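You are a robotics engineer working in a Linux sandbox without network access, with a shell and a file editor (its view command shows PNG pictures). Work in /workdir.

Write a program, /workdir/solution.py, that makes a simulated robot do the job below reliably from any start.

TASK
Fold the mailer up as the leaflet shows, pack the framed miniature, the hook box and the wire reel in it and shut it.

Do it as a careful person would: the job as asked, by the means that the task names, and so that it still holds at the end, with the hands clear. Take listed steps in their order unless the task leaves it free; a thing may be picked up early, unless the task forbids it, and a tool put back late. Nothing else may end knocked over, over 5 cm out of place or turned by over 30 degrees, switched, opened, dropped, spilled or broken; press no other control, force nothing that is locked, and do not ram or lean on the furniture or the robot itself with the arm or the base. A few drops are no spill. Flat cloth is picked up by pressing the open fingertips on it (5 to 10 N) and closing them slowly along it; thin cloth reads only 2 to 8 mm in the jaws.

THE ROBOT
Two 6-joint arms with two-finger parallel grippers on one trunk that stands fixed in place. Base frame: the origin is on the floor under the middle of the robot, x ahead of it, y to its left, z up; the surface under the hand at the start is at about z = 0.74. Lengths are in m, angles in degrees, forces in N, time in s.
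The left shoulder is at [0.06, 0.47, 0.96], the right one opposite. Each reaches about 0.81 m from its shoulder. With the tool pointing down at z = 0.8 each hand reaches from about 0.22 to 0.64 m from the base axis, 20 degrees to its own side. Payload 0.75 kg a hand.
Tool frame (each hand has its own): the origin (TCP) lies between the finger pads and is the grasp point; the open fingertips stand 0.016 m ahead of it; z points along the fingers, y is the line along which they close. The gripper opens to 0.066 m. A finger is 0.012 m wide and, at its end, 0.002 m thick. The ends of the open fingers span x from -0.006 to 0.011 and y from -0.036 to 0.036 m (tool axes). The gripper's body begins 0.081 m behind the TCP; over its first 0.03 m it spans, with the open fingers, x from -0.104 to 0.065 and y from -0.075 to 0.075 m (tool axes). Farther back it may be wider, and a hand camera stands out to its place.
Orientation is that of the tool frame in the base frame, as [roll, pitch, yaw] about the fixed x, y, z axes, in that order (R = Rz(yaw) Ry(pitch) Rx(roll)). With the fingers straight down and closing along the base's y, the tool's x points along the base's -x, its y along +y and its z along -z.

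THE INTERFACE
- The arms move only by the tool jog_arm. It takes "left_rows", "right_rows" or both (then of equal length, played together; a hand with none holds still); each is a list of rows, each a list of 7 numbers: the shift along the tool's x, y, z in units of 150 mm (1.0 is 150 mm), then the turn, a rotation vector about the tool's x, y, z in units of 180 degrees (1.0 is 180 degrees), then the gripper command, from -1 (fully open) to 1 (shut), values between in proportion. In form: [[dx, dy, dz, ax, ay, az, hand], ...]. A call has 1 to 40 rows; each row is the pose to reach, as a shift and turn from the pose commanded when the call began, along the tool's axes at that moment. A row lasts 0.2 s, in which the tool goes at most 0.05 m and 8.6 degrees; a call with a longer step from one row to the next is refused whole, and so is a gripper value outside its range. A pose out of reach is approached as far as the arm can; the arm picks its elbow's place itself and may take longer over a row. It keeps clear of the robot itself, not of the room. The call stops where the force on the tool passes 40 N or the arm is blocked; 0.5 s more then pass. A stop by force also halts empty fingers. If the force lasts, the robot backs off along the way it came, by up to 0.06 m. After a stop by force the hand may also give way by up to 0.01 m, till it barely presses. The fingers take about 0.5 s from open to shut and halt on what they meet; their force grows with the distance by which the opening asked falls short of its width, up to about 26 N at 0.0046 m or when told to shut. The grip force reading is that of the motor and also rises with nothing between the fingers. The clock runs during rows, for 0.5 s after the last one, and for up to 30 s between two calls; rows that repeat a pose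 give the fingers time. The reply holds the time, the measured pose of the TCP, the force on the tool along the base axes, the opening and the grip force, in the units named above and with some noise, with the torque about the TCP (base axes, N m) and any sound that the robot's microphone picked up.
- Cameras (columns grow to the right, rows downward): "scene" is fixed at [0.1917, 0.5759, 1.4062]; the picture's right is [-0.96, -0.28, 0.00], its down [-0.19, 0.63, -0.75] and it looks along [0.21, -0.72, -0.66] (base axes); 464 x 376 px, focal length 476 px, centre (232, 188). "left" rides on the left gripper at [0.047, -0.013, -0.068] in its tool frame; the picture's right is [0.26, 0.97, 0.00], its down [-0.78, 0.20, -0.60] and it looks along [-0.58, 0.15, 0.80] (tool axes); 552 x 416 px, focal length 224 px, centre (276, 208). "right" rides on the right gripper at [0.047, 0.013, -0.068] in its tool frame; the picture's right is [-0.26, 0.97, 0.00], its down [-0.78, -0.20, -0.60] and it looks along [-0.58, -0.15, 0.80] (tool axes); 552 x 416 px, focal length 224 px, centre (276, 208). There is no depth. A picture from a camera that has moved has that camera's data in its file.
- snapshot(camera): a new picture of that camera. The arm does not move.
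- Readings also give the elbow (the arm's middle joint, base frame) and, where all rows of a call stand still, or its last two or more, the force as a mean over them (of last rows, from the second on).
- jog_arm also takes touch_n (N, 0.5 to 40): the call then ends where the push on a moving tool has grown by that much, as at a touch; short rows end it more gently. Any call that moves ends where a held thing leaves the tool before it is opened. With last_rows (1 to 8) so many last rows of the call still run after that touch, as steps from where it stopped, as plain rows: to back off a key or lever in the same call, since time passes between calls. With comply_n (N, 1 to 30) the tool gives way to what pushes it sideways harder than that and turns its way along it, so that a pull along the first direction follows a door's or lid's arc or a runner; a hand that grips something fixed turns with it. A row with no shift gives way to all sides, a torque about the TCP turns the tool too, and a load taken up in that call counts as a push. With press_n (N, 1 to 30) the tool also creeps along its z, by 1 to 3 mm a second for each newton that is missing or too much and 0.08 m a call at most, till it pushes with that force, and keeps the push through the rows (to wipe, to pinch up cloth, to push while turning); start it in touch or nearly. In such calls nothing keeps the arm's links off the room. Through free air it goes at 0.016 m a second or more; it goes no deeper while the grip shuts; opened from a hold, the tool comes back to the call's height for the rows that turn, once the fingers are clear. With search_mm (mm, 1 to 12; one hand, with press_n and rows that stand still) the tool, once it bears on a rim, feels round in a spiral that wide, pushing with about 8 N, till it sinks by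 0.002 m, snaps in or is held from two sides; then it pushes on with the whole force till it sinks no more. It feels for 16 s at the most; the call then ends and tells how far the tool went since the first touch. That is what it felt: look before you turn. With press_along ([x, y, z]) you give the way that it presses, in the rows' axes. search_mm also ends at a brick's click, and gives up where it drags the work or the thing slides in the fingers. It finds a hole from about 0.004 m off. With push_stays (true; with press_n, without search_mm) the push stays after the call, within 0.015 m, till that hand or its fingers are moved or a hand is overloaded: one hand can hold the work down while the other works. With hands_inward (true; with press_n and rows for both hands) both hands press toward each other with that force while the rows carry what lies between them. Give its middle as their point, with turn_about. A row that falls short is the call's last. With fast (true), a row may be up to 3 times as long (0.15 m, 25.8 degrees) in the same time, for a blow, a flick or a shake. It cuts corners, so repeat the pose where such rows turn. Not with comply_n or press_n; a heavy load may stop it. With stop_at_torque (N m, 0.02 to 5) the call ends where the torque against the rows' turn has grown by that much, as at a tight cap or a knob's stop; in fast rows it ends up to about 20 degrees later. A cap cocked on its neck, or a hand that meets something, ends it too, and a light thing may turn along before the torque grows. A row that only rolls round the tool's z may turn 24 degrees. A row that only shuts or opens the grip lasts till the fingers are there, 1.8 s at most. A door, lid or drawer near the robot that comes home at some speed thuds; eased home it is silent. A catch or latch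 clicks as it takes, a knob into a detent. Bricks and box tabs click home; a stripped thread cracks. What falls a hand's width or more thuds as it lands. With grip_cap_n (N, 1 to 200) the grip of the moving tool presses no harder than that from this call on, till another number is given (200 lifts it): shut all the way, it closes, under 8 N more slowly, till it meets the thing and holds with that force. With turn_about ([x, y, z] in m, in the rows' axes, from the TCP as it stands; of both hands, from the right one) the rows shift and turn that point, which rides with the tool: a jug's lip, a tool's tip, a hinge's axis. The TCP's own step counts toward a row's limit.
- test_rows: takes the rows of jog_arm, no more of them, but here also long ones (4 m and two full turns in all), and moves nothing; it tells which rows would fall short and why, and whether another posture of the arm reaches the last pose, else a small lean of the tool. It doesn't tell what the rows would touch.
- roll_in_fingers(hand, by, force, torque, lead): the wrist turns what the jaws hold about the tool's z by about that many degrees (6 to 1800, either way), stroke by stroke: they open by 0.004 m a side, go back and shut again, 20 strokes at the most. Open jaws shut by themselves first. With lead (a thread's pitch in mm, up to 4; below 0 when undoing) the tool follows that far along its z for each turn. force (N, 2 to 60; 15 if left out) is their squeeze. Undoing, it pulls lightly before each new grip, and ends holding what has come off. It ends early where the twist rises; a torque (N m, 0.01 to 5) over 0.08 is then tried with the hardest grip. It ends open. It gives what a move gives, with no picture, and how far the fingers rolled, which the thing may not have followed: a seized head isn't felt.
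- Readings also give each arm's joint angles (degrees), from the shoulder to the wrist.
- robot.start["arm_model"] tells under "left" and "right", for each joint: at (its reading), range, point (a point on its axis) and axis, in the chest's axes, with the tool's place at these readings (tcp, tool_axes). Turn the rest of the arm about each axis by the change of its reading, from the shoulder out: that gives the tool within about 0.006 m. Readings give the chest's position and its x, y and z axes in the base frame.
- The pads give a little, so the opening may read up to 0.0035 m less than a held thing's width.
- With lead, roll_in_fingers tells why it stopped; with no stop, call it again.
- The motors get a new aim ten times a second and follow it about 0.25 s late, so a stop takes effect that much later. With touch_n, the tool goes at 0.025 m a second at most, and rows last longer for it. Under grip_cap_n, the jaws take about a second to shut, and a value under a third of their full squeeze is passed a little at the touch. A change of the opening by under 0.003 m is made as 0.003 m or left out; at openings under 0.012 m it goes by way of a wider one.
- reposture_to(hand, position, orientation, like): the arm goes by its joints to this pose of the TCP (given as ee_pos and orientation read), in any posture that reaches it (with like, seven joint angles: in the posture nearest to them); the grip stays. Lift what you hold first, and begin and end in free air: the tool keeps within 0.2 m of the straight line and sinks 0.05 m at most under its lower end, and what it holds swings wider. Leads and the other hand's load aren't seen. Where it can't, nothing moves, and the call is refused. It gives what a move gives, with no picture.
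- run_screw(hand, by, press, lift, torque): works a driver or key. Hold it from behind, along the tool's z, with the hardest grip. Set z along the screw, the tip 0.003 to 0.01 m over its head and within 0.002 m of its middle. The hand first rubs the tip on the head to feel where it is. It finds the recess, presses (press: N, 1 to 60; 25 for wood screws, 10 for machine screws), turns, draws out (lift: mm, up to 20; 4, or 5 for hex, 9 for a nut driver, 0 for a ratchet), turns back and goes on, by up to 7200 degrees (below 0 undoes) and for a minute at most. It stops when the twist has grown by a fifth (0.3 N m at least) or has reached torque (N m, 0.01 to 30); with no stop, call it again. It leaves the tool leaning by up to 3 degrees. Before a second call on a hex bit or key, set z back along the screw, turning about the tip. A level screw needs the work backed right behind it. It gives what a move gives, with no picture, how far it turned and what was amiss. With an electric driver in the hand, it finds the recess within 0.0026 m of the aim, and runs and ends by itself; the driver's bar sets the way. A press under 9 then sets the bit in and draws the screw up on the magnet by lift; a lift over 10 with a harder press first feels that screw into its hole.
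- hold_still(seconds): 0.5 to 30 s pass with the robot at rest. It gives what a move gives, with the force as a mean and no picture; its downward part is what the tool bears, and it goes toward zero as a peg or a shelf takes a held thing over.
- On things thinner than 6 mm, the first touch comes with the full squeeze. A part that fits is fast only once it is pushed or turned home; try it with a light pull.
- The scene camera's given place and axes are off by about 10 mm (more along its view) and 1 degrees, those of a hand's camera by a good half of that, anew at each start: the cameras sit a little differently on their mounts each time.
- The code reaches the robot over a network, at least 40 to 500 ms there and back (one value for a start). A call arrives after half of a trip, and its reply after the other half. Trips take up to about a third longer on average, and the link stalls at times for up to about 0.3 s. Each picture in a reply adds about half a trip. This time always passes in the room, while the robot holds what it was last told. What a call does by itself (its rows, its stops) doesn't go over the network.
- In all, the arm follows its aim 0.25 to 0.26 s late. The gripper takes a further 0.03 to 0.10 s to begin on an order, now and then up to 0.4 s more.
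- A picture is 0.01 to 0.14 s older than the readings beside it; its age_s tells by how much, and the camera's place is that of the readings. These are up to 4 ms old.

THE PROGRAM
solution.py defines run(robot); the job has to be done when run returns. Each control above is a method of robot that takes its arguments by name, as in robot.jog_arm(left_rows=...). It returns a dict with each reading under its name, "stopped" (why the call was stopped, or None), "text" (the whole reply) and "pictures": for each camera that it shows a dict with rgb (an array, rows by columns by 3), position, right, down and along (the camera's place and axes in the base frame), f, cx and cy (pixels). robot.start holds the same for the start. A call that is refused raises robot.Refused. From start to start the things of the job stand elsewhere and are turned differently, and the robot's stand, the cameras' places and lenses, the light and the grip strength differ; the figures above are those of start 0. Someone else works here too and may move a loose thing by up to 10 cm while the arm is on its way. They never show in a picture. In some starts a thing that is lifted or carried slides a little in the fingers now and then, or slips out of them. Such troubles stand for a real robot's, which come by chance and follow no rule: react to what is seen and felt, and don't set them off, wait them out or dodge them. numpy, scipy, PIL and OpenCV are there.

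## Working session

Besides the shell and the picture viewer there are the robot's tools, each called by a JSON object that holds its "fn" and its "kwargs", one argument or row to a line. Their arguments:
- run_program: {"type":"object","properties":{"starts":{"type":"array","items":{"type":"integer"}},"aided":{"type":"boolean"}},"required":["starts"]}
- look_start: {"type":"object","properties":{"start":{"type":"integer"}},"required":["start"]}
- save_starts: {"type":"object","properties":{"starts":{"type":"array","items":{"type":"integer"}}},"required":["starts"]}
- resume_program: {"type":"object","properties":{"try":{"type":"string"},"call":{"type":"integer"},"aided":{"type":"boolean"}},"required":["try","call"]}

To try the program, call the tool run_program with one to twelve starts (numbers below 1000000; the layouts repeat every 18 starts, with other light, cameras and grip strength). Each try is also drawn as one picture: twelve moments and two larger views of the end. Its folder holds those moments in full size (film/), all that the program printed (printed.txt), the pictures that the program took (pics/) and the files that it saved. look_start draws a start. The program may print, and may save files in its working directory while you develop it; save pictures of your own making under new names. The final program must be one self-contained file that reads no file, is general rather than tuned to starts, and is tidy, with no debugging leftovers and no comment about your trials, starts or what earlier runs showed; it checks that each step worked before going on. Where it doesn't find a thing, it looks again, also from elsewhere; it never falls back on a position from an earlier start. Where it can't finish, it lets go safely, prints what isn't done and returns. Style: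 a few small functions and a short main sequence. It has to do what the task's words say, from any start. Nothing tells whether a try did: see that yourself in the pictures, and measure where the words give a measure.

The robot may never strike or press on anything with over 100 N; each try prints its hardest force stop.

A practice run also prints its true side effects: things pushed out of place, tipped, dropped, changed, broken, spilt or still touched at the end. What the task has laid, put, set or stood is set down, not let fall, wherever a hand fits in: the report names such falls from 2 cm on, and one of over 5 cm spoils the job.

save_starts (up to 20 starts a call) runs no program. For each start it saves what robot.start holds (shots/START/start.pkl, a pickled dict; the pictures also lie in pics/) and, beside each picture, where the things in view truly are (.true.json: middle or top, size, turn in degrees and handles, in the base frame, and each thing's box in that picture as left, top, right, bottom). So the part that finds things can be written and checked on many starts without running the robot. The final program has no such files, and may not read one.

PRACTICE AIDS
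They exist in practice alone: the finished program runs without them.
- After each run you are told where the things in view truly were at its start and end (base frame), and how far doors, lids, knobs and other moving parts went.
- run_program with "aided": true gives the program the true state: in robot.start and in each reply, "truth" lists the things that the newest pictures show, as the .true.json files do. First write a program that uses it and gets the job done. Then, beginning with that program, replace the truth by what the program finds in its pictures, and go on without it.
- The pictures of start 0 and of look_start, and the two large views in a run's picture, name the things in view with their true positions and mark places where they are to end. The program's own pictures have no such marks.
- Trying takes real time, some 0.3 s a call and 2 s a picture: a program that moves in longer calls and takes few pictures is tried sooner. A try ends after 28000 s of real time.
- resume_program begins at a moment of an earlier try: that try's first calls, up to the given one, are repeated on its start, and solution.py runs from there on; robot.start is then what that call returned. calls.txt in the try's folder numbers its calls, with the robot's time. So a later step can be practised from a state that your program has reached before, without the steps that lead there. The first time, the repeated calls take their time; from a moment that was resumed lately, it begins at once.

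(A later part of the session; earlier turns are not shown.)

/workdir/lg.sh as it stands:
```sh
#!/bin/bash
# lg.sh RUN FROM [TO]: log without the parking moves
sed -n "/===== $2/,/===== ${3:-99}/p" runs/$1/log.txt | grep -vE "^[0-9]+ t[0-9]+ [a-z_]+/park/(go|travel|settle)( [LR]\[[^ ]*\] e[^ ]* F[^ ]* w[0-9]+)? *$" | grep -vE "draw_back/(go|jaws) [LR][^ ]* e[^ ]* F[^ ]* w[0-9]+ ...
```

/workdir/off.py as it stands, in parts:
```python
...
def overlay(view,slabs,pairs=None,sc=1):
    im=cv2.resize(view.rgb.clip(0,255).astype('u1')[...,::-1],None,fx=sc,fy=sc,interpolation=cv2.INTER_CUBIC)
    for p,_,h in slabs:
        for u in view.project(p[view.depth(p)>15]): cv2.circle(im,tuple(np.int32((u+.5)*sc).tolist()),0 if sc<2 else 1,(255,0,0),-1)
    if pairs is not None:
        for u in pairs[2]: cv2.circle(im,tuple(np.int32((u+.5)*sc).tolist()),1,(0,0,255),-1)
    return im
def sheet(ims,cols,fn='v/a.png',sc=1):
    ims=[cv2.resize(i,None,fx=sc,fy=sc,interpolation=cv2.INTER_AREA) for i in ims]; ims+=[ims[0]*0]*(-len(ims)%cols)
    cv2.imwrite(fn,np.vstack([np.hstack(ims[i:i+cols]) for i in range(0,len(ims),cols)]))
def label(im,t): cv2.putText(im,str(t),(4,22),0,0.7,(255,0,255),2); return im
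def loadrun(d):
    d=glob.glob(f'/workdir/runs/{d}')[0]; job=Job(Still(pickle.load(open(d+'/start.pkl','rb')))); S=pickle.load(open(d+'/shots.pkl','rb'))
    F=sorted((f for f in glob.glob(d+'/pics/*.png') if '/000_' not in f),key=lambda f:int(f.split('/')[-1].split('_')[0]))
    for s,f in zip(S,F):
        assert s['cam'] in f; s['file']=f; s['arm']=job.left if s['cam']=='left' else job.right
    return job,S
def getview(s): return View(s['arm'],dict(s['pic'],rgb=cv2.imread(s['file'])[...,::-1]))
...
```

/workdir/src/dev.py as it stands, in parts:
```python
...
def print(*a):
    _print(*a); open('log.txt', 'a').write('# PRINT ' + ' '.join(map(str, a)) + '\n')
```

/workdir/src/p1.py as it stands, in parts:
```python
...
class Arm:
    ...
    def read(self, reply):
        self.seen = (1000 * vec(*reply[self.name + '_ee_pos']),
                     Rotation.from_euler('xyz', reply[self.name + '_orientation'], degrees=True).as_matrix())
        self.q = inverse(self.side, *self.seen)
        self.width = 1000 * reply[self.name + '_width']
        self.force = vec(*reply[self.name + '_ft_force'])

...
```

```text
truly, parts that move: mailer left front ear turns from 90 (shut) to 0 (open) degrees: -0 at the start, -13.9 to 149.3 on the way, 89.5 at the end; mailer front wall turns from 90 (shut) to 0 (open) degrees: 0 at the start, 0 to 141.6 on the way, 89.3 at the end; mailer left outer wall turns from 90 (shut) to 0 (open) degrees: -0 at the start, -0 to 90.4 on the way, 89.6 at the end; mailer left wall top turns from 90 (shut) to 0 (open) degrees: 0 at the start, -0.2 to 99 on the way, 86.6 at the end; mailer right inner wall turns from 90 (shut) to 0 (open) degrees: 0 at the start, -0.6 to 99.6 on the way, 98.6 at the end; mailer right back ear turns from 90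 (shut) to 0 (open) degrees: 0 at the start, 0 to 158.1 on the way, 89.5 at the end; mailer right wall top turns from 90 (shut) to 0 (open) degrees: 0 at the start, -0.6 to 87.7 on the way, 80.7 at the end; mailer left inner wall turns from 90 (shut) to 0 (open) degrees: 0 at the start, -0.2 to 99.9 on the way, 92.7 at the end
the right arm does not reach

start 110: the program ran to its end; ended at 1535 s after 762 calls; force stops 0; side effects: none; picture: runs/066_start110/film.png
truly, at the start (base frame, m): mailer middle [0.348, -0.009, 0.741], turned -86.0 degrees; framed miniature middle [0.528, 0.241, 0.748], turned 60.0 degrees; mailer inside top [0.352, -0.008, 0.743], turned -86.0 degrees; hook box middle [0.414, -0.351, 0.748], turned -44.0 degrees; wire reel middle [0.52, -0.318, 0.748], turned -110.0 degrees; mailer right inner wall middle [0.363, -0.212, 0.741], turned to 0.0 degrees (shut 90.0, open 0.0); mailer right wall top middle [0.36, -0.178, 0.741], turned to 0.0 degrees (shut 90.0, open 0.0); mailer right outer wall middle [0.358, -0.143, 0.741], turned to -0.0 degrees (shut 90.0, open 0.0); mailer right back ear middle [0.441, -0.126, 0.741], turned to 0.0 degrees (shut 90.0, open 0.0); mailer right lid wing middle [0.525, -0.112, 0.741], turned to 0.0 degrees (shut 90.0, open 0.0); mailer right front ear middle [0.273, -0.138, 0.741], turned to -0.0 degrees (shut 90.0, open 0.0); mailer left front ear middle [0.255, 0.109, 0.741], turned to -0.0 degrees (shut 90.0, open 0.0); mailer front wall middle [0.263, -0.015, 0.741], turned to 0.0 degrees (shut 90.0, open 0.0); mailer left outer wall middle [0.339, 0.126, 0.741], turned to -0.0 degrees (shut 90.0, open 0.0); mailer left wall top middle [0.336, 0.161, 0.741], turned to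 0.0 degrees (shut 90.0, open 0.0); mailer left inner wall middle [0.334, 0.195, 0.741], turned to 0.0 degrees (shut 90.0, open 0.0)
truly, at the end (base frame, m): mailer middle [0.369, -0.016, 0.741], turned -91.0 degrees; framed miniature middle [0.373, 0.018, 0.751], turned 180.0 degrees; mailer inside top [0.373, -0.016, 0.743], turned -91.0 degrees; hook box middle [0.401, -0.052, 0.751], turned 88.0 degrees; wire reel middle [0.355, -0.057, 0.751], turned -108.0 degrees; mailer right wall top middle [0.368, -0.117, 0.805], turned to 80.6 degrees (shut 90.0, open 0.0); mailer left wall top middle [0.371, 0.084, 0.805], turned to 79.7 degrees (shut 90.0, open 0.0); mailer right outer wall middle [0.368, -0.12, 0.773], turned to 89.6 degrees (shut 90.0, open 0.0); mailer left outer wall middle [0.371, 0.087, 0.773], turned to 89.6 degrees (shut 90.0, open 0.0); mailer right inner wall middle [0.368, -0.113, 0.775], turned to 98.7 degrees (shut 90.0, open 0.0); mailer left inner wall middle [0.37, 0.08, 0.775], turned to 99.5 degrees (shut 90.0, open 0.0); mailer left lid wing middle [0.372, 0.073, 0.779], turned to 97.4 degrees (shut 90.0, open 0.0); mailer right lid wing middle [0.369, -0.105, 0.779], turned to 98.7 degrees (shut 90.0, open 0.0); mailer right back ear middle [0.397, -0.117, 0.771], turned to 89.5 degrees (shut 90.0, open 0.0); mailer lid middle [0.37, -0.016, 0.802], turned to 91.3 degrees (shut 90.0, open 0.0); mailer front wall middle [0.315, -0.016, 0.773], turned to 89.3 degrees (shut 90.0, open 0.0)
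truly, parts that move: mailer right inner wall turns from 90 (shut) to 0 (open) degrees: 0 at the start, -0.1 to 103 on the way, 98.7 at the end; mailer right wall top turns from 90 (shut) to 0 (open) degrees: 0 at the start, -0.1 to 92.9 on the way, 80.6 at the end; mailer right outer wall turns from 90 (shut) to 0 (open) degrees: -0 at the start, -0.1 to 90.5 on the way, 89.6 at the end; mailer right back ear turns from 90 (shut) to 0 (open) degrees: 0 at the start, 0 to 154.9 on the way, 89.5 at the end; mailer right lid wing turns from 90 (shut) to 0 (open) degrees: 0 at the start, 0 to 167.8 on the way, 98.7 at the end; mailer right front ear turns from 90 (shut) to 0 (open) degrees: -0 at the start, -13.3 to 150.7 on the way, 89.5 at the end; mailer left front ear turns from 90 (shut) to 0 (open) degrees: -0 at the start, -13.3 to 148.6 on the way, 89.5 at the end; mailer front wall turns from 90 (shut) to 0 (open) degrees: 0 at the start, 0 to 141.3 on the way, 89.3 at the end

start 111: the program crashed; ended at 85 s after 56 calls; force stops 0; side effects: none; picture: runs/066_start111/film.png
truly, at the start (base frame, m): mailer middle [0.351, -0.139, 0.741], turned -87.0 degrees; framed miniature middle [0.48, 0.224, 0.748], turned 70.0 degrees; mailer inside top [0.355, -0.139, 0.743], turned -87.0 degrees; hook box middle [0.345, -0.463, 0.748], turned 5.0 degrees; wire reel middle [0.267, -0.407, 0.748], turned 126.0 degrees; mailer left front ear middle [0.261, -0.019, 0.741], turned to -0.0 degrees (shut 90.0, open 0.0); mailer left outer wall middle [0.345, -0.004, 0.741], turned to -0.0 degrees (shut 90.0, open 0.0); mailer left wall top middle [0.343, 0.031, 0.741], turned to 0.0 degrees (shut 90.0, open 0.0); mailer left inner wall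 middle [0.341, 0.065, 0.741], turned to 0.0 degrees (shut 90.0, open 0.0); mailer left back ear middle [0.429, -0.011, 0.741], turned to 0.0 degrees (shut 90.0, open 0.0); mailer front wall middle [0.266, -0.143, 0.741], turned to 0.0 degrees (shut 90.0, open 0.0); mailer right inner wall middle [0.36, -0.343, 0.741], turned to 0.0 degrees (shut 90.0, open 0.0); mailer right wall top middle [0.359, -0.309, 0.741], turned to 0.0 degrees (shut 90.0, open 0.0); mailer back wall middle [0.436, -0.135, 0.741], turned to -0.0 degrees (shut 90.0, open 0.0); mailer right outer wall middle [0.357, -0.274, 0.741], turned to -0.0 degrees (shut 90.0, open 0.0); mailer right front ear middle [0.273, -0.267, 0.741], turned to -0.0 degrees (shut 90.0, open 0.0)
truly, at the end (base frame, m): mailer middle [0.351, -0.139, 0.741], turned -87.0 degrees; framed miniature middle [0.48, 0.224, 0.748], turned 70.0 degrees; mailer inside top [0.355, -0.139, 0.743], turned -87.0 degrees; hook box middle [0.345, -0.463, 0.748], turned 5.0 degrees; wire reel middle [0.267, -0.407, 0.748], turned 126.0 degrees; mailer left outer wall middle [0.345, -0.004, 0.741], turned to -0.0 degrees (shut 90.0, open 0.0); mailer left wall top middle [0.343, 0.031, 0.741], turned to 0.0 degrees (shut 90.0, open 0.0); mailer left back ear middle [0.429, -0.011, 0.741], turned to 0.0 degrees (shut 90.0, open 0.0); mailer left front ear middle [0.261, -0.019, 0.741], turned to -0.0 degrees (shut 90.0, open 0.0); mailer back wall middle [0.436, -0.135, 0.741], turned to -0.0 degrees (shut 90.0, open 0.0); mailer front wall middle [0.266, -0.143, 0.741], turned to 0.0 degrees (shut 90.0, open 0.0); mailer left inner wall middle [0.341, 0.065, 0.741], turned to 0.0 degrees (shut 90.0, open 0.0); mailer left lid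 wing middle [0.515, -0.016, 0.741], turned to 0.0 degrees (shut 90.0, open 0.0); mailer lid middle [0.52, -0.131, 0.741], turned to -0.0 degrees (shut 90.0, open 0.0); mailer right outer wall middle [0.357, -0.274, 0.741], turned to -0.0 degrees (shut 90.0, open 0.0); mailer right back ear middle [0.441, -0.259, 0.741], turned to 0.0 degrees (shut 90.0, open 0.0)
truly, parts that move: mailer left front ear turns from 90 (shut) to 0 (open) degrees: -0 at the start, -0 to -0 on the way, -0 at the end; mailer left outer wall turns from 90 (shut) to 0 (open) degrees: -0 at the start, -0 to -0 on the way, -0 at the end; mailer left wall top turns from 90 (shut) to 0 (open) degrees: 0 at the start, 0 to 0 on the way, 0 at the end; mailer left inner wall turns from 90 (shut) to 0 (open) degrees: 0 at the start, 0 to 0 on the way, 0 at the end; mailer left back ear turns from 90 (shut) to 0 (open) degrees: 0 at the start, 0 to 0 on the way, 0 at the end; mailer front wall turns from 90 (shut) to 0 (open) degrees: 0 at the start, 0 to 0 on the way, 0 at the end; mailer right inner wall turns from 90 (shut) to 0 (open) degrees: 0 at the start, 0 to 0 on the way, 0 at the end; mailer right wall top turns from 90 (shut) to 0 (open) degrees: 0 at the start, 0 to 0 on the way, 0 at the end
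Traceback (most recent call last):
  File "solution.py", line 1732, in run
    try: step(job); break
         ~~~~^^^^^
  File "solution.py", line 1410, in survey
    tips[arm] = find_fingertips(own)
                ~~~~~~~~~~~~~~~^^^^^
  File "solution.py", line 666, in find_fingertips
    du, dv, u, v = cv2.fitLine(stretch.astype('f4'), cv2.DIST_HUBER, 0, 0.01, 0.01).ravel()
                   ~~~~~~~~~~~^^^^^^^^^^^^^^^^^^^^^^^^^^^^^^^^^^^^^^^^^^^^^^^^^^^^^
cv2.error: OpenCV(4.12.0) /io/opencv/modules/imgproc/src/linefit.cpp:50: error: (-215:Assertion failed) count > 0 in function 'fitLine2D_wods'

start 114: the program ran to its end; ended at 1566 s after 808 calls; force stops 2, the hardest at 40 N; side effects: none; picture: runs/066_start114/film.png
truly, at the start (base frame, m): mailer middle [0.343, -0.057, 0.741], turned -118.0 degrees; framed miniature middle [0.51, 0.313, 0.748], turned 76.0 degrees; mailer inside top [0.347, -0.059, 0.743], turned -118.0 degrees; hook box middle [0.515, -0.392, 0.748], turned 169.0 degrees; wire reel middle [0.599, -0.282, 0.748], turned -99.0 degrees; mailer left front ear middle [0.328, 0.092, 0.741], turned to -0.0 degrees (shut 90.0, open 0.0); mailer right back ear middle [0.358, -0.206, 0.741], turned to 0.0 degrees (shut 90.0, open 0.0); mailer left outer wall middle [0.408, 0.062, 0.741], turned to -0.0 degrees (shut 90.0, open 0.0); mailer left wall top middle [0.424, 0.092, 0.741], turned to 0.0 degrees (shut 90.0, open 0.0); mailer right lid wing middle [0.437, -0.239, 0.741], turned to 0.0 degrees (shut 90.0, open 0.0); mailer left inner wall middle [0.441, 0.122, 0.741], turned to 0.0 degrees (shut 90.0, open 0.0); mailer right outer wall middle [0.279, -0.176, 0.741], turned to -0.0 degrees (shut 90.0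, open 0.0); mailer right wall top middle [0.262, -0.206, 0.741], turned to 0.0 degrees (shut 90.0, open 0.0); mailer front wall middle [0.268, -0.016, 0.741], turned to -0.0 degrees (shut 90.0, open 0.0); mailer back wall middle [0.419, -0.098, 0.741], turned to -0.0 degrees (shut 90.0, open 0.0); mailer right inner wall middle [0.246, -0.236, 0.741], turned to 0.0 degrees (shut 90.0, open 0.0)
truly, at the end (base frame, m): mailer middle [0.368, -0.017, 0.741], turned -91.0 degrees; framed miniature middle [0.372, 0.02, 0.751], turned 0.0 degrees; mailer inside top [0.372, -0.018, 0.743], turned -91.0 degrees; hook box middle [0.401, -0.051, 0.751], turned -91.0 degrees; wire reel middle [0.352, -0.055, 0.751], turned -101.0 degrees; mailer right wall top middle [0.367, -0.118, 0.805], turned to 83.5 degrees (shut 90.0, open 0.0); mailer left wall top middle [0.369, 0.083, 0.805], turned to 82.2 degrees (shut 90.0, open 0.0); mailer right outer wall middle [0.367, -0.121, 0.773], turned to 89.6 degrees (shut 90.0, open 0.0); mailer right inner wall middle [0.367, -0.114, 0.774], turned to 95.9 degrees (shut 90.0, open 0.0); mailer right lid wing middle [0.369, -0.107, 0.779], turned to 96.9 degrees (shut 90.0, open 0.0); mailer left outer wall middle [0.37, 0.086, 0.773], turned to 89.6 degrees (shut 90.0, open 0.0); mailer left inner wall middle [0.369, 0.079, 0.774], turned to 97.1 degrees (shut 90.0, open 0.0); mailer left lid wing middle [0.371, 0.073, 0.779], turned to 94.9 degrees (shut 90.0, open 0.0); mailer right back ear middle [0.397, -0.118, 0.771], turned to 89.5 degrees (shut 90.0, open 0.0); mailer lid middle [0.369, -0.017, 0.802], turned to 91.3 degrees (shut 90.0, open 0.0); mailer front wall middle [0.314, -0.017, 0.773], turned to 89.3 degrees (shut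 90.0, open 0.0)
truly, parts that move: mailer left front ear turns from 90 (shut) to 0 (open) degrees: -0 at the start, -14.1 to 147.7 on the way, 89.5 at the end; mailer right back ear turns from 90 (shut) to 0 (open) degrees: 0 at the start, 0 to 157.8 on the way, 89.5 at the end; mailer left outer wall turns from 90 (shut) to 0 (open) degrees: -0 at the start, -0.1 to 90.4 on the way, 89.6 at the end; mailer left wall top turns from 90 (shut) to 0 (open) degrees: 0 at the start, -0.2 to 90.5 on the way, 82.2 at the end; mailer right lid wing turns from 90 (shut) to 0 (open) degrees: 0 at the start, 0 to 164.8 on the way, 96.9 at the end; mailer left inner wall turns from 90 (shut) to 0 (open) degrees: 0 at the start, -0.2 to 101.8 on the way, 97.1 at the end; mailer right outer wall turns from 90 (shut) to 0 (open) degrees: -0 at the start, -0.1 to 90.4 on the way, 89.6 at the end; mailer right wall top turns from 90 (shut) to 0 (open) degrees: 0 at the start, -0.1 to 97.9 on the way, 83.5 at the end
the left arm was stopped: stopped in row 3 (right hand): the force on the tool passed its limit at 40 N (the readings are from after the stop); the commanded pose is now the measured one
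the left arm was stopped: stopped in row 4 (right hand): the force on the tool passed its limit at 40 N (the readings are from after the stop); the commanded pose is now the measured one
2 TROUBLE the left back ear panel is not bent far enough

start 119: the program ran to its end; ended at 1627 s after 761 calls; force stops 0; side effects: none; picture: runs/066_start119/film.png
truly, at the start (base frame, m): mailer middle [0.376, 0.04, 0.741], turned -100.0 degrees; framed miniature middle [0.559, 0.278, 0.748], turned -90.0 degrees; mailer inside top [0.38, 0.039, 0.743], turned -100.0 degrees; hook box middle [0.418, -0.303, 0.748], turned 45.0 degrees; wire reel middle [0.321, -0.324, 0.748], turned -10.0 degrees; mailer front wall middle [0.292, 0.055, 0.741], turned to 0.0 degrees (shut 90.0, open 0.0); mailer left front ear middle [0.315, 0.176, 0.741], turned to -0.0 degrees (shut 90.0, open 0.0); mailer left outer wall middle [0.4, 0.173, 0.741], turned to -0.0 degrees (shut 90.0, open 0.0); mailer left wall top middle [0.406, 0.207, 0.741], turned to 0.0 degrees (shut 90.0, open 0.0); mailer right inner wall middle [0.341, -0.161, 0.741], turned to 0.0 degrees (shut 90.0, open 0.0); mailer right wall top middle [0.347, -0.127, 0.741], turned to 0.0 degrees (shut 90.0, open 0.0); mailer back wall middle [0.461, 0.025, 0.741], turned to -0.0 degrees (shut 90.0, open 0.0); mailer right outer wall middle [0.353, -0.093, 0.741], turned to -0.0 degrees (shut 90.0, open 0.0); mailer left back ear middle [0.481, 0.147, 0.741], turned to 0.0 degrees (shut 90.0, open 0.0); mailer right front ear middle [0.272, -0.067, 0.741], turned to -0.0 degrees (shut 90.0, open 0.0); mailer left inner wall middle [0.412, 0.241, 0.741], turned to 0.0 degrees (shut 90.0, open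 0.0)
truly, at the end (base frame, m): mailer middle [0.366, -0.017, 0.741], turned -90.0 degrees; framed miniature middle [0.37, 0.017, 0.751], turned 179.0 degrees; mailer inside top [0.37, -0.017, 0.743], turned -90.0 degrees; hook box middle [0.396, -0.052, 0.751], turned 90.0 degrees; wire reel middle [0.352, -0.056, 0.751], turned -6.0 degrees; mailer left wall top middle [0.366, 0.083, 0.805], turned to 86.1 degrees (shut 90.0, open 0.0); mailer right wall top middle [0.366, -0.117, 0.805], turned to 84.0 degrees (shut 90.0, open 0.0); mailer left outer wall middle [0.366, 0.087, 0.773], turned to 89.6 degrees (shut 90.0, open 0.0); mailer right outer wall middle [0.366, -0.12, 0.773], turned to 89.6 degrees (shut 90.0, open 0.0); mailer left inner wall middle [0.366, 0.08, 0.774], turned to 93.3 degrees (shut 90.0, open 0.0); mailer left lid wing middle [0.367, 0.071, 0.78], turned to 99.2 degrees (shut 90.0, open 0.0); mailer right inner wall middle [0.366, -0.113, 0.774], turned to 95.3 degrees (shut 90.0, open 0.0); mailer right lid wing middle [0.367, -0.106, 0.779], turned to 97.7 degrees (shut 90.0, open 0.0); mailer right back ear middle [0.395, -0.117, 0.771], turned to 89.5 degrees (shut 90.0, open 0.0); mailer lid middle [0.366, -0.017, 0.802], turned to 91.3 degrees (shut 90.0, open 0.0); mailer front wall middle [0.312, -0.017, 0.773], turned to 89.3 degrees (shut 90.0, open 0.0)
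truly, parts that move: mailer front wall turns from 90 (shut) to 0 (open) degrees: 0 at the start, 0 to 143.2 on the way, 89.3 at the end; mailer left front ear turns from 90 (shut) to 0 (open) degrees: -0 at the start, -18.6 to 152.4 on the way, 89.5 at the end; mailer left outer wall turns from 90 (shut) to 0 (open) degrees: -0 at the start, -0 to 90.8 on the way, 89.6 at the end; mailer left wall top turns from 90 (shut) to 0 (open) degrees: 0 at the start, -0.2 to 94 on the way, 86.1 at the end; mailer right inner wall turns from 90 (shut) to 0 (open) degrees: 0 at the start, 0 to 103.5 on the way, 95.3 at the end; mailer right wall top turns from 90 (shut) to 0 (open) degrees: 0 at the start, 0 to 97.9 on the way, 84 at the end; mailer back wall turns from 90 (shut) to 0 (open) degrees: -0 at the start, -0 to 92.5 on the way, 91 at the end; mailer right outer wall turns from 90 (shut) to 0 (open) degrees: -0 at the start, -0 to 90.4 on the way, 89.6 at the end

start 121: the program ran to its end; ended at 1724 s after 758 calls; force stops 0; side effects: none; picture: runs/066_start121/film.png
truly, at the start (base frame, m): mailer middle [0.373, -0.07, 0.741], turned -112.0 degrees; framed miniature middle [0.577, 0.225, 0.748], turned 132.0 degrees; mailer inside top [0.377, -0.071, 0.743], turned -112.0 degrees; hook box middle [0.41, -0.302, 0.748], turned 94.0 degrees; wire reel middle [0.27, -0.367, 0.748], turned -136.0 degrees; mailer right wall top middle [0.308, -0.227, 0.741], turned to 0.0 degrees (shut 90.0, open 0.0); mailer right outer wall middle [0.322, -0.195, 0.741], turned to -0.0 degrees (shut 90.0, open 0.0); mailer right inner wall middle [0.295, -0.259, 0.741], turned to 0.0 degrees (shut 90.0, open 0.0); mailer right back ear middle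 [0.404, -0.216, 0.741], turned to 0.0 degrees (shut 90.0, open 0.0); mailer right front ear middle [0.248, -0.152, 0.741], turned to -0.0 degrees (shut 90.0, open 0.0); mailer right lid wing middle [0.486, -0.241, 0.741], turned to 0.0 degrees (shut 90.0, open 0.0); mailer front wall middle [0.294, -0.038, 0.741], turned to 0.0 degrees (shut 90.0, open 0.0); mailer left front ear middle [0.342, 0.076, 0.741], turned to -0.0 degrees (shut 90.0, open 0.0); mailer back wall middle [0.452, -0.103, 0.741], turned to -0.0 degrees (shut 90.0, open 0.0); mailer left outer wall middle [0.424, 0.055, 0.741], turned to -0.0 degrees (shut 90.0, open 0.0); mailer lid middle [0.53, -0.134, 0.741], turned to -0.0 degrees (shut 90.0, open 0.0)
truly, at the end (base frame, m): mailer middle [0.366, -0.015, 0.741], turned -91.0 degrees; framed miniature middle [0.373, 0.02, 0.751], turned -180.0 degrees; mailer inside top [0.37, -0.015, 0.743], turned -91.0 degrees; hook box middle [0.398, -0.048, 0.751], turned 89.0 degrees; wire reel middle [0.352, -0.054, 0.751], turned -77.0 degrees; mailer right wall top middle [0.365, -0.115, 0.805], turned to 82.0 degrees (shut 90.0, open 0.0); mailer left wall top middle [0.367, 0.085, 0.805], turned to 79.3 degrees (shut 90.0, open 0.0); mailer right outer wall middle [0.365, -0.119, 0.773], turned to 89.6 degrees (shut 90.0, open 0.0); mailer left outer wall middle [0.367, 0.088, 0.773], turned to 89.7 degrees (shut 90.0, open 0.0); mailer right inner wall middle [0.365, -0.112, 0.774], turned to 97.3 degrees (shut 90.0, open 0.0); mailer right lid wing middle [0.366, -0.105, 0.779], turned to 94.6 degrees (shut 90.0, open 0.0); mailer left inner wall middle [0.367, 0.081, 0.775], turned to 99.9 degrees (shut 90.0, open 0.0); mailer left lid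 wing middle [0.368, 0.076, 0.779], turned to 93.2 degrees (shut 90.0, open 0.0); mailer lid middle [0.367, -0.015, 0.802], turned to 91.4 degrees (shut 90.0, open 0.0); mailer front wall middle [0.312, -0.015, 0.773], turned to 89.4 degrees (shut 90.0, open 0.0); mailer tuck flap middle [0.315, -0.015, 0.772], turned to 88.2 degrees (shut 90.0, open 0.0)
truly, parts that move: mailer right wall top turns from 90 (shut) to 0 (open) degrees: 0 at the start, -0.1 to 99.4 on the way, 82 at the end; mailer right outer wall turns from 90 (shut) to 0 (open) degrees: -0 at the start, -0.1 to 90.5 on the way, 89.6 at the end; mailer right inner wall turns from 90 (shut) to 0 (open) degrees: 0 at the start, -0.1 to 104.5 on the way, 97.3 at the end; mailer right back ear turns from 90 (shut) to 0 (open) degrees: 0 at the start, 0 to 151.8 on the way, 89.5 at the end; mailer right front ear turns from 90 (shut) to 0 (open) degrees: -0 at the start, -10.7 to 156.8 on the way, 89.5 at the end; mailer right lid wing turns from 90 (shut) to 0 (open) degrees: 0 at the start, 0 to 160.6 on the way, 94.6 at the end; mailer front wall turns from 90 (shut) to 0 (open) degrees: 0 at the start, 0 to 140.1 on the way, 89.4 at the end; mailer left front ear turns from 90 (shut) to 0 (open) degrees: -0 at the start, -10.7 to 150.1 on the way, 89.5 at the end
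TIPPED

start 123: the program ran to its end; ended at 1932 s after 883 calls; force stops 0; side effects: none; picture: runs/066_start123/film.png
truly, at the start (base frame, m): mailer middle [0.335, -0.147, 0.741], turned -87.0 degrees; framed miniature middle [0.483, 0.092, 0.748], turned -121.0 degrees; mailer inside top [0.339, -0.147, 0.743], turned -87.0 degrees; hook box middle [0.387, -0.427, 0.748], turned 168.0 degrees; wire reel middle [0.491, -0.365, 0.748], turned -72.0 degrees; mailer left wall top middle [0.327, 0.022, 0.741], turned to 0.0 degrees (shut 90.0, open 0.0); mailer left outer wall middle [0.329, -0.012, 0.741], turned to -0.0 degrees (shut 90.0, open 0.0); mailer left inner wall middle [0.325, 0.057, 0.741], turned to 0.0 degrees (shut 90.0, open 0.0); mailer left front ear middle [0.245, -0.028, 0.741], turned to -0.0 degrees (shut 90.0, open 0.0); mailer left back ear middle [0.413, -0.02, 0.741], turned to 0.0 degrees (shut 90.0, open 0.0); mailer front wall middle [0.25, -0.151, 0.741], turned to 0.0 degrees (shut 90.0, open 0.0); mailer back wall middle [0.421, -0.143, 0.741], turned to -0.0 degrees (shut 90.0, open 0.0); mailer left lid wing middle [0.499, -0.024, 0.741], turned to 0.0 degrees (shut 90.0, open 0.0); mailer right inner wall middle [0.345, -0.351, 0.741], turned to 0.0 degrees (shut 90.0, open 0.0); mailer right wall top middle [0.343, -0.317, 0.741], turned to 0.0 degrees (shut 90.0, open 0.0); mailer right outer wall middle [0.341, -0.282, 0.741], turned to -0.0 degrees (shut 90.0, open 0.0)
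truly, at the end (base frame, m): mailer middle [0.513, 0.013, 0.741], turned -82.0 degrees; framed miniature middle [0.503, 0.053, 0.751], turned 7.0 degrees; mailer inside top [0.517, 0.014, 0.743], turned -82.0 degrees; hook box middle [0.543, -0.024, 0.751], turned -83.0 degrees; wire reel middle [0.489, -0.035, 0.751], turned -45.0 degrees; mailer left wall top middle [0.498, 0.112, 0.805], turned to 83.7 degrees (shut 90.0, open 0.0); mailer right wall top middle [0.527, -0.086, 0.805], turned to 82.1 degrees (shut 90.0, open 0.0); mailer left lid wing middle [0.498, 0.101, 0.789], turned to 98.3 degrees (shut 90.0, open 0.0); mailer right lid wing middle [0.524, -0.074, 0.789], turned to 99.6 degrees (shut 90.0, open 0.0); mailer left outer wall middle [0.497, 0.116, 0.773], turned to 89.6 degrees (shut 90.0, open 0.0); mailer right outer wall middle [0.528, -0.089, 0.773], turned to 89.6 degrees (shut 90.0, open 0.0); mailer lid middle [0.514, 0.013, 0.811], turned to 81.8 degrees (shut 90.0, open 0.0); mailer tuck flap middle [0.462, 0.006, 0.79], turned to 96.6 degrees (shut 90.0, open 0.0); mailer front wall middle [0.459, 0.005, 0.773], turned to 89.0 degrees (shut 90.0, open 0.0); mailer back wall middle [0.566, 0.021, 0.773], turned to 90.7 degrees (shut 90.0, open 0.0); mailer leaflet middle [0.75, -0.018, 0.873], turned -89.0 degrees
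truly, parts that move: mailer left wall top turns from 90 (shut) to 0 (open) degrees: 0 at the start, 0 to 91.7 on the way, 83.7 at the end; mailer left outer wall turns from 90 (shut) to 0 (open) degrees: -0 at the start, -0 to 90.4 on the way, 89.6 at the end; mailer left inner wall turns from 90 (shut) to 0 (open) degrees: 0 at the start, 0 to 101.5 on the way, 95.6 at the end; mailer left front ear turns from 90 (shut) to 0 (open) degrees: -0 at the start, -19.3 to 149.4 on the way, 89.5 at the end; mailer left back ear turns from 90 (shut) to 0 (open) degrees: 0 at the start, 0 to 153.7 on the way, 89.5 at the end; mailer front wall turns from 90 (shut) to 0 (open) degrees: 0 at the start, 0 to 143.5 on the way, 89 at the end; mailer back wall turns from 90 (shut) to 0 (open) degrees: -0 at the start, -0 to 91.3 on the way, 90.7 at the end; mailer left lid wing turns from 90 (shut) to 0 (open) degrees: 0 at the start, -1.6 to 167.1 on the way, 98.3 at the end
10 TROUBLE the lid panel is not bent far enough

start 125: the program ran to its end; ended at 1502 s after 762 calls; force stops 0; side effects: none; picture: runs/066_start125/film.png
truly, at the start (base frame, m): mailer middle [0.344, -0.122, 0.741], turned -89.0 degrees; framed miniature middle [0.445, 0.293, 0.748], turned 122.0 degrees; mailer inside top [0.348, -0.122, 0.743], turned -89.0 degrees; hook box middle [0.68, -0.395, 0.748], turned -20.0 degrees; wire reel middle [0.645, -0.297, 0.748], turned -63.0 degrees; mailer left wall top middle [0.343, 0.048, 0.741], turned to 0.0 degrees (shut 90.0, open 0.0); mailer left inner wall middle [0.342, 0.082, 0.741], turned to 0.0 degrees (shut 90.0, open 0.0); mailer left outer wall middle [0.343, 0.013, 0.741], turned to -0.0 degrees (shut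 90.0, open 0.0); mailer left back ear middle [0.427, 0.002, 0.741], turned to 0.0 degrees (shut 90.0, open 0.0); mailer left front ear middle [0.259, 0.001, 0.741], turned to -0.0 degrees (shut 90.0, open 0.0); mailer left lid wing middle [0.513, -0.005, 0.741], turned to 0.0 degrees (shut 90.0, open 0.0); mailer back wall middle [0.43, -0.121, 0.741], turned to -0.0 degrees (shut 90.0, open 0.0); mailer front wall middle [0.259, -0.123, 0.741], turned to -0.0 degrees (shut 90.0, open 0.0); mailer right inner wall middle [0.346, -0.326, 0.741], turned to 0.0 degrees (shut 90.0, open 0.0); mailer right wall top middle [0.346, -0.292, 0.741], turned to 0.0 degrees (shut 90.0, open 0.0); mailer right outer wall middle [0.345, -0.257, 0.741], turned to -0.0 degrees (shut 90.0, open 0.0)
truly, at the end (base frame, m): mailer middle [0.375, -0.019, 0.741], turned -95.0 degrees; framed miniature middle [0.378, 0.014, 0.751], turned -4.0 degrees; mailer inside top [0.379, -0.02, 0.743], turned -95.0 degrees; hook box middle [0.405, -0.058, 0.751], turned -95.0 degrees; wire reel middle [0.357, -0.057, 0.751], turned -64.0 degrees; mailer left wall top middle [0.383, 0.08, 0.805], turned to 81.0 degrees (shut 90.0, open 0.0); mailer right wall top middle [0.366, -0.119, 0.805], turned to 80.5 degrees (shut 90.0, open 0.0); mailer left outer wall middle [0.383, 0.084, 0.773], turned to 89.6 degrees (shut 90.0, open 0.0); mailer left inner wall middle [0.383, 0.077, 0.775], turned to 98.2 degrees (shut 90.0, open 0.0); mailer left lid wing middle [0.383, 0.069, 0.779], turned to 96.8 degrees (shut 90.0, open 0.0); mailer right outer wall middle [0.366, -0.123, 0.773], turned to 89.6 degrees (shut 90.0, open 0.0); mailer right inner wall middle [0.367, -0.115, 0.775], turned to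 98.7 degrees (shut 90.0, open 0.0); mailer right lid wing middle [0.368, -0.108, 0.779], turned to 96.8 degrees (shut 90.0, open 0.0); mailer right back ear middle [0.396, -0.122, 0.771], turned to 89.5 degrees (shut 90.0, open 0.0); mailer lid middle [0.375, -0.019, 0.802], turned to 91.3 degrees (shut 90.0, open 0.0); mailer front wall middle [0.32, -0.015, 0.773], turned to 89.3 degrees (shut 90.0, open 0.0)
truly, parts that move: mailer left wall top turns from 90 (shut) to 0 (open) degrees: 0 at the start, -0.1 to 90.3 on the way, 81 at the end; mailer left inner wall turns from 90 (shut) to 0 (open) degrees: 0 at the start, -0.2 to 111 on the way, 98.2 at the end; mailer left outer wall turns from 90 (shut) to 0 (open) degrees: -0 at the start, -0.1 to 90.4 on the way, 89.6 at the end; mailer left back ear turns from 90 (shut) to 0 (open) degrees: 0 at the start, 0 to 154.8 on the way, 89.5 at the end; mailer left front ear turns from 90 (shut) to 0 (open) degrees: -0 at the start, -14 to 153.3 on the way, 89.5 at the end; mailer left lid wing turns from 90 (shut) to 0 (open) degrees: 0 at the start, -1.2 to 164.4 on the way, 96.8 at the end; mailer back wall turns from 90 (shut) to 0 (open) degrees: -0 at the start, -0 to 92.5 on the way, 91 at the end; mailer front wall turns from 90 (shut) to 0 (open) degrees: -0 at the start, -0 to 141.7 on the way, 89.3 at the end

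start 134: the program ran to its end; ended at 1679 s after 748 calls; force stops 0; side effects: none; picture: runs/066_start134/film.png
truly, at the start (base frame, m): mailer middle [0.345, -0.097, 0.741], turned -72.0 degrees; framed miniature middle [0.51, 0.212, 0.748], turned -38.0 degrees; mailer inside top [0.349, -0.096, 0.743], turned -72.0 degrees; hook box middle [0.369, -0.446, 0.748], turned 32.0 degrees; wire reel middle [0.526, -0.281, 0.748], turned 23.0 degrees; mailer left back ear middle [0.387, 0.047, 0.741], turned to 0.0 degrees (shut 90.0, open 0.0); mailer left outer wall middle [0.303, 0.031, 0.741], turned to -0.0 degrees (shut 90.0, open 0.0); mailer left wall top middle [0.292, 0.065, 0.741], turned to 0.0 degrees (shut 90.0, open 0.0); mailer left inner wall middle [0.282, 0.097, 0.741], turned to 0.0 degrees (shut 90.0, open 0.0); mailer left lid wing middle [0.471, 0.066, 0.741], turned to 0.0 degrees (shut 90.0, open 0.0); mailer left front ear middle [0.227, -0.005, 0.741], turned to -0.0 degrees (shut 90.0, open 0.0); mailer back wall middle [0.427, -0.07, 0.741], turned to -0.0 degrees (shut 90.0, open 0.0); mailer lid middle [0.506, -0.044, 0.741], turned to -0.0 degrees (shut 90.0, open 0.0); mailer front wall middle [0.264, -0.123, 0.741], turned to 0.0 degrees (shut 90.0, open 0.0); mailer right front ear middle [0.304, -0.241, 0.741], turned to -0.0 degrees (shut 90.0, open 0.0); mailer tuck flap middle [0.583, -0.019, 0.741], turned to -0.0 degrees (shut 90.0, open 0.0)
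truly, at the end (base frame, m): mailer middle [0.371, -0.007, 0.741], turned -87.0 degrees; framed miniature middle [0.373, 0.028, 0.751], turned -177.0 degrees; mailer inside top [0.375, -0.007, 0.743], turned -87.0 degrees; hook box middle [0.405, -0.041, 0.751], turned 92.0 degrees; wire reel middle [0.362, -0.046, 0.751], turned 24.0 degrees; mailer left wall top middle [0.366, 0.093, 0.805], turned to 84.0 degrees (shut 90.0, open 0.0); mailer right wall top middle [0.375, -0.107, 0.805], turned to 83.2 degrees (shut 90.0, open 0.0); mailer left outer wall middle [0.366, 0.096, 0.773], turned to 89.6 degrees (shut 90.0, open 0.0); mailer right outer wall middle [0.375, -0.11, 0.773], turned to 89.6 degrees (shut 90.0, open 0.0); mailer left inner wall middle [0.367, 0.089, 0.774], turned to 95.3 degrees (shut 90.0, open 0.0); mailer left lid wing middle [0.368, 0.082, 0.779], turned to 97.9 degrees (shut 90.0, open 0.0); mailer right inner wall middle [0.375, -0.103, 0.774], turned to 96.1 degrees (shut 90.0, open 0.0); mailer right lid wing middle [0.376, -0.096, 0.779], turned to 96.5 degrees (shut 90.0, open 0.0); mailer right back ear middle [0.405, -0.106, 0.771], turned to 89.5 degrees (shut 90.0, open 0.0); mailer lid middle [0.371, -0.007, 0.802], turned to 91.3 degrees (shut 90.0, open 0.0); mailer front wall middle [0.316, -0.009, 0.773], turned to 89.4 degrees (shut 90.0, open 0.0)
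truly, parts that move: mailer left back ear turns from 90 (shut) to 0 (open) degrees: 0 at the start, 0 to 156.4 on the way, 89.5 at the end; mailer left outer wall turns from 90 (shut) to 0 (open) degrees: -0 at the start, -0.1 to 90.4 on the way, 89.6 at the end; mailer left wall top turns from 90 (shut) to 0 (open) degrees: 0 at the start, -0.1 to 90.5 on the way, 84 at the end; mailer left inner wall turns from 90 (shut) to 0 (open) degrees: 0 at the start, -0.1 to 103.1 on the way, 95.3 at the end; mailer left lid wing turns from 90 (shut) to 0 (open) degrees: 0 at the start, -1.4 to 165.7 on the way, 97.9 at the end; mailer left front ear turns from 90 (shut) to 0 (open) degrees: -0 at the start, -13.4 to 148.8 on the way, 89.5 at the end; mailer back wall turns from 90 (shut) to 0 (open) degrees: -0 at the start, -0 to 92.5 on the way, 90.9 at the end; mailer lid turns from 90 (shut) to 0 (open) degrees: -0 at the start, -1.6 to 91.3 on the way, 91.3 at the end

start 142: the program ran to its end; ended at 1483 s after 775 calls; force stops 0; side effects: none; picture: runs/066_start142/film.png
truly, at the start (base frame, m): mailer middle [0.339, -0.097, 0.741], turned -80.0 degrees; framed miniature middle [0.595, 0.259, 0.748], turned -6.0 degrees; mailer inside top [0.343, -0.096, 0.743], turned -80.0 degrees; hook box middle [0.519, -0.293, 0.748], turned 111.0 degrees; wire reel middle [0.62, -0.37, 0.748], turned -152.0 degrees; mailer left outer wall middle [0.315, 0.036, 0.741], turned to -0.0 degrees (shut 90.0, open 0.0); mailer left back ear middle [0.4, 0.04, 0.741], turned to 0.0 degrees (shut 90.0, open 0.0); mailer left wall top middle [0.309, 0.07, 0.741], turned to 0.0 degrees (shut 90.0, open 0.0); mailer left inner wall middle [0.303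, 0.104, 0.741], turned to 0.0 degrees (shut 90.0, open 0.0); mailer left front ear middle [0.235, 0.01, 0.741], turned to -0.0 degrees (shut 90.0, open 0.0); mailer back wall middle [0.423, -0.082, 0.741], turned to -0.0 degrees (shut 90.0, open 0.0); mailer left lid wing middle [0.486, 0.046, 0.741], turned to 0.0 degrees (shut 90.0, open 0.0); mailer front wall middle [0.255, -0.112, 0.741], turned to -0.0 degrees (shut 90.0, open 0.0); mailer lid middle [0.506, -0.067, 0.741], turned to -0.0 degrees (shut 90.0, open 0.0); mailer right outer wall middle [0.363, -0.23, 0.741], turned to -0.0 degrees (shut 90.0, open 0.0); mailer right wall top middle [0.369, -0.264, 0.741], turned to 0.0 degrees (shut 90.0, open 0.0)
truly, at the end (base frame, m): mailer middle [0.363, -0.01, 0.741], turned -89.0 degrees; framed miniature middle [0.371, 0.025, 0.751], turned 1.0 degrees; mailer inside top [0.367, -0.01, 0.743], turned -89.0 degrees; hook box middle [0.392, -0.047, 0.751], turned -89.0 degrees; wire reel middle [0.35, -0.052, 0.751], turned -146.0 degrees; mailer left wall top middle [0.361, 0.09, 0.805], turned to 79.7 degrees (shut 90.0, open 0.0); mailer right wall top middle [0.364, -0.11, 0.805], turned to 81.0 degrees (shut 90.0, open 0.0); mailer left outer wall middle [0.361, 0.093, 0.773], turned to 89.6 degrees (shut 90.0, open 0.0); mailer right outer wall middle [0.365, -0.114, 0.773], turned to 89.6 degrees (shut 90.0, open 0.0); mailer left inner wall middle [0.361, 0.086, 0.775], turned to 99.5 degrees (shut 90.0, open 0.0); mailer right inner wall middle [0.364, -0.107, 0.775], turned to 98.2 degrees (shut 90.0, open 0.0); mailer left lid wing middle [0.362, 0.079, 0.779], turned to 96.5 degrees (shut 90.0, open 0.0); mailer right lid wing middle [0.366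, -0.099, 0.779], turned to 99.2 degrees (shut 90.0, open 0.0); mailer right back ear middle [0.394, -0.11, 0.771], turned to 89.5 degrees (shut 90.0, open 0.0); mailer lid middle [0.363, -0.01, 0.802], turned to 91.3 degrees (shut 90.0, open 0.0); mailer front wall middle [0.308, -0.011, 0.773], turned to 89.3 degrees (shut 90.0, open 0.0)
truly, parts that move: mailer left outer wall turns from 90 (shut) to 0 (open) degrees: -0 at the start, -0.1 to 90.5 on the way, 89.6 at the end; mailer left back ear turns from 90 (shut) to 0 (open) degrees: 0 at the start, 0 to 155.4 on the way, 89.5 at the end; mailer left wall top turns from 90 (shut) to 0 (open) degrees: 0 at the start, 0 to 89.2 on the way, 79.7 at the end; mailer left inner wall turns from 90 (shut) to 0 (open) degrees: 0 at the start, 0 to 111.1 on the way, 99.5 at the end; mailer left front ear turns from 90 (shut) to 0 (open) degrees: -0 at the start, -14 to 154.9 on the way, 89.5 at the end; mailer back wall turns from 90 (shut) to 0 (open) degrees: -0 at the start, -0 to 91.1 on the way, 91 at the end; mailer left lid wing turns from 90 (shut) to 0 (open) degrees: 0 at the start, 0 to 164 on the way, 96.5 at the end; mailer front wall turns from 90 (shut) to 0 (open) degrees: -0 at the start, -0 to 141.7 on the way, 89.3 at the end
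```

```bash
cd /workdir && W=230 ./lg.sh 066_start123 10 11 | grep -v "more_views/travel" | head -90
```

```text
# ===== 10 shut the lid
757 more_views/snap 
# look err [-0.3  1.2  0.3] Rw 88/100 Lw 87/99 
759 press_wall_top/go L[0,101,76] e[0,0,0] F[-2,3,2] w0 
760 press_wall_top/go L[0,102,65] e[0,1,-1] F[2,-3,12] w0 
762 more_views/snap 
# look err [1.  1.2 0.5] Lw 87/99 tuck 69/56 Rw 88/100 
764 tip_lid/go R[81,-15,143] e[0,0,-2] F[1,1,2] w0 
765 tip_lid/go R[-18,-16,102] e[4,-1,2] F[1,1,4] w0 lid=62 M[2,-2,-2,1,0] F[7,33,-1,11,0] H[32,-36,-92,11,0] W[-14,-40,-54,11,0]
766 tip_lid/wait L[-2,102,65] e[-1,1,-1] F[0,0,14] w0 R[-19,-16,101] e[3,-1,0] F[1,0,4] w0 
767 tip_lid/go R[29,-15,215] e[2,0,0] F[0,0,-3] w0 back=91 lid=37
771 more_views/snap 
774 more_views/snap 
779 more_views/snap 
# look err [0.7 0.3 0.3] Lw 87/99 tuck 69/56 Rw 88/100 
783 more_views/snap 
# look err [0.6 0.6 0.4] Lw 87/99 tuck 68/56 Rw 88/100 
785 shut_lid/go R[-28,-14,137] e[0,1,-1] F[1,1,3] w56 lid=42
786 shut_lid/go R[-17,-13,116] e[-3,2,-1] F[0,0,2] w34 lid=55 tuck=70 M[34,2,3,1,0] F[38,39,3,11,0] H[67,-31,-88,11,0] W[20,-38,-50,11,0]
787 shut_lid/go R[-34,-15,82] e[0,0,0] F[-1,1,4] w37 lid=70 M[37,2,3,1,0] H[69,-31,-87,11,0]
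788 shut_lid/go R[-66,-15,68] e[-3,0,-4] F[-1,2,3] w66 lid=78 tuck=63 M[43,3,2,1,0] F[44,40,3,11,0] H[76,-31,-87,11,0] W[25,-37,-50,11,0]
789 shut_lid/wait L[-12,112,43] e[-13,11,-23] F[1,0,0] w0 
790 shut_lid/go R[-59,-13,103] e[-2,2,-1] F[-1,1,-3] w66 lid=62 M[49,4,1,1,0] F[50,41,2,11,0] H[80,-31,-89,11,0] W[29,-36,-51,11,0]
791 park/go R[-57,-14,128] e[0,1,-2] F[0,0,-3] w66 lid=50 tuck=57
792 park/travel R[-54,-200,174] e[1,0,0] F[3,3,0] w66 lid=48
794 more_views/snap 
797 more_views/snap 
802 more_views/snap 
# look err [-0.2  0.8  0.2] Lw 87/98 Rw 88/100 
806 shut_lid/go R[-39,-14,120] e[0,1,-2] F[0,0,3] w55 lid=52
807 shut_lid/go R[-25,-14,103] e[-2,1,-2] F[0,0,2] w34 lid=64 tuck=65 M[38,1,4,1,0] F[36,39,3,11,0] H[68,-34,-87,11,0] W[15,-42,-49,11,0]
808 shut_lid/go R[-33,-16,81] e[0,-1,-1] F[0,0,3] w37 lid=72 H[70,-34,-87,11,0]
809 shut_lid/go R[-65,-15,67] e[-3,0,-5] F[0,0,2] w66 lid=80 tuck=60 M[44,1,4,1,0] F[41,40,3,11,0] H[74,-34,-87,11,0] W[19,-41,-49,11,0]
810 shut_lid/wait L[-54,108,42] e[-13,11,-24] F[1,0,0] w0 
811 shut_lid/go R[-58,-14,103] e[-2,1,0] F[-2,0,-3] w66 lid=62 M[49,3,3,1,0] F[47,42,2,11,0] H[79,-34,-88,11,0] W[23,-40,-50,11,0]
812 park/go R[-57,-15,129] e[0,0,-1] F[0,1,-3] w66 lid=50 tuck=56
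815 more_views/snap 
818 more_views/snap 
823 more_views/snap 
# look err [-0.1  1.3 -0.3] Lw 87/98 Rw 88/100 
827 shut_lid/go R[-41,-14,117] e[0,1,-2] F[-1,-1,1] w55 lid=54
828 shut_lid/go R[-25,-15,100] e[-1,0,-2] F[0,0,3] w34 lid=65 tuck=64 M[39,1,4,1,0] F[34,40,2,11,0] H[67,-38,-88,11,0] W[11,-45,-49,11,0]
829 shut_lid/go R[-33,-15,81] e[1,0,-1] F[0,0,3] w37 lid=72
830 shut_lid/go R[-67,-17,64] e[-4,-2,-8] F[-3,-2,2] w66 lid=80 tuck=60 M[44,2,4,1,0] F[39,42,3,11,0] H[74,-37,-87,11,0] W[17,-45,-49,11,0]
831 shut_lid/wait L[-94,106,42] e[-13,12,-24] F[0,0,0] w0 
832 shut_lid/go R[-59,-13,102] e[-2,2,-2] F[-9,-7,1] w66 lid=62 M[51,4,3,1,0] F[45,44,1,11,0] H[78,-37,-88,11,0] W[22,-42,-50,11,0]
833 park/go R[-56,-14,129] e[0,1,-1] F[0,0,-3] w66 lid=49 tuck=56
836 more_views/snap 
839 more_views/snap 
844 more_views/snap 
# look err [-0.1  0.7 -0.2] Lw 86/98 Rw 88/100 
# PRINT 10 TROUBLE the lid panel is not bent far enough
855 more_views/snap 
# look err [ 0.5  1.5 -0. ] Rw 88/100 Lw 86/98 
857 press_wall_top/go L[0,99,76] e[0,-1,0] F[-5,3,1] w0 
858 press_wall_top/go L[0,98,67] e[0,-2,1] F[4,-4,14] w0 
860 more_views/snap 
# look err [-0.1  1.2  0.2] Lw 86/98 Rw 88/100 
862 shut_lid/go R[-63,-14,119] e[-10,11,2] F[-5,-1,4] w54 lid=62
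863 shut_lid/go R[-32,-7,101] e[-8,8,-3] F[-3,0,3] w35 tuck=103 M[7,-2,1,1,0] F[3,38,0,11,0] H[33,-44,-90,11,0] W[-22,-48,-52,11,0]
864 shut_lid/go R[-37,-10,82] e[-4,5,0] F[-1,0,5] w38 Li=96 lid=71 tuck=101
865 shut_lid/go R[-65,-18,83] e[6,3,13] F[-1,1,15] w66 Q[44,68,19,18,94,-54] lid=82 tuck=96
866 shut_lid/wait L[1,99,67] e[0,-1,1] F[2,-2,17] w0 
867 shut_lid/go R[-73,-25,103] e[0,1,3] F[2,1,-2] w66 
871 more_views/snap 
874 more_views/snap 
879 more_views/snap 
# look err [-0.   1.3  0.4] Lw 86/98 tuck 91/97 
# state Lt=84 Lo=90 Li=96 Lfe=90 Lbe=90 front=89 back=91 Lw=98 Ri=97 Rt=82 Ro=90 Rw=100 Rbe=90 lid=82 tuck=97 Rfe=90 spot [507.9  15.5   8.6] cpu 5
```

```bash
cd /workdir && export OMP_NUM_THREADS=1 && cat > v/e11.py <<'E'
exec(open('/workdir/off.py').read())
ims=[]
for r in sys.argv[1:]:
    r,side=r.split(':'); job,S=loadrun(r); views=[getview(s) for s in S if 'survey' in s['who'] and 'overview' not in s['who'] and s['cam'][0]==side][:14]
    grey = cv2.GaussianBlur(np.percentile([view.rgb.mean(2) for view in views], 60, 0).astype('f4'), (0, 0), 0.7)
    level = np.mean(np.percentile(grey[100:300], (10, 60))); print(level,np.percentile(grey[100:300], (10, 60)))
    g=np.dstack([grey]*3).clip(0,255).astype('u1'); m=np.dstack([grey<level]*3).astype('u1')*255
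    ims+=[overlay(views[3],[]),label(g,r),m]
sheet(ims,3,sc=.8)
E
python3 v/e11.py 066_start111:l 066_start110:l
```

```text
84.77622756958007 [ 32.9 136.7]
97.89372978210449 [ 38.8 157. ]
```

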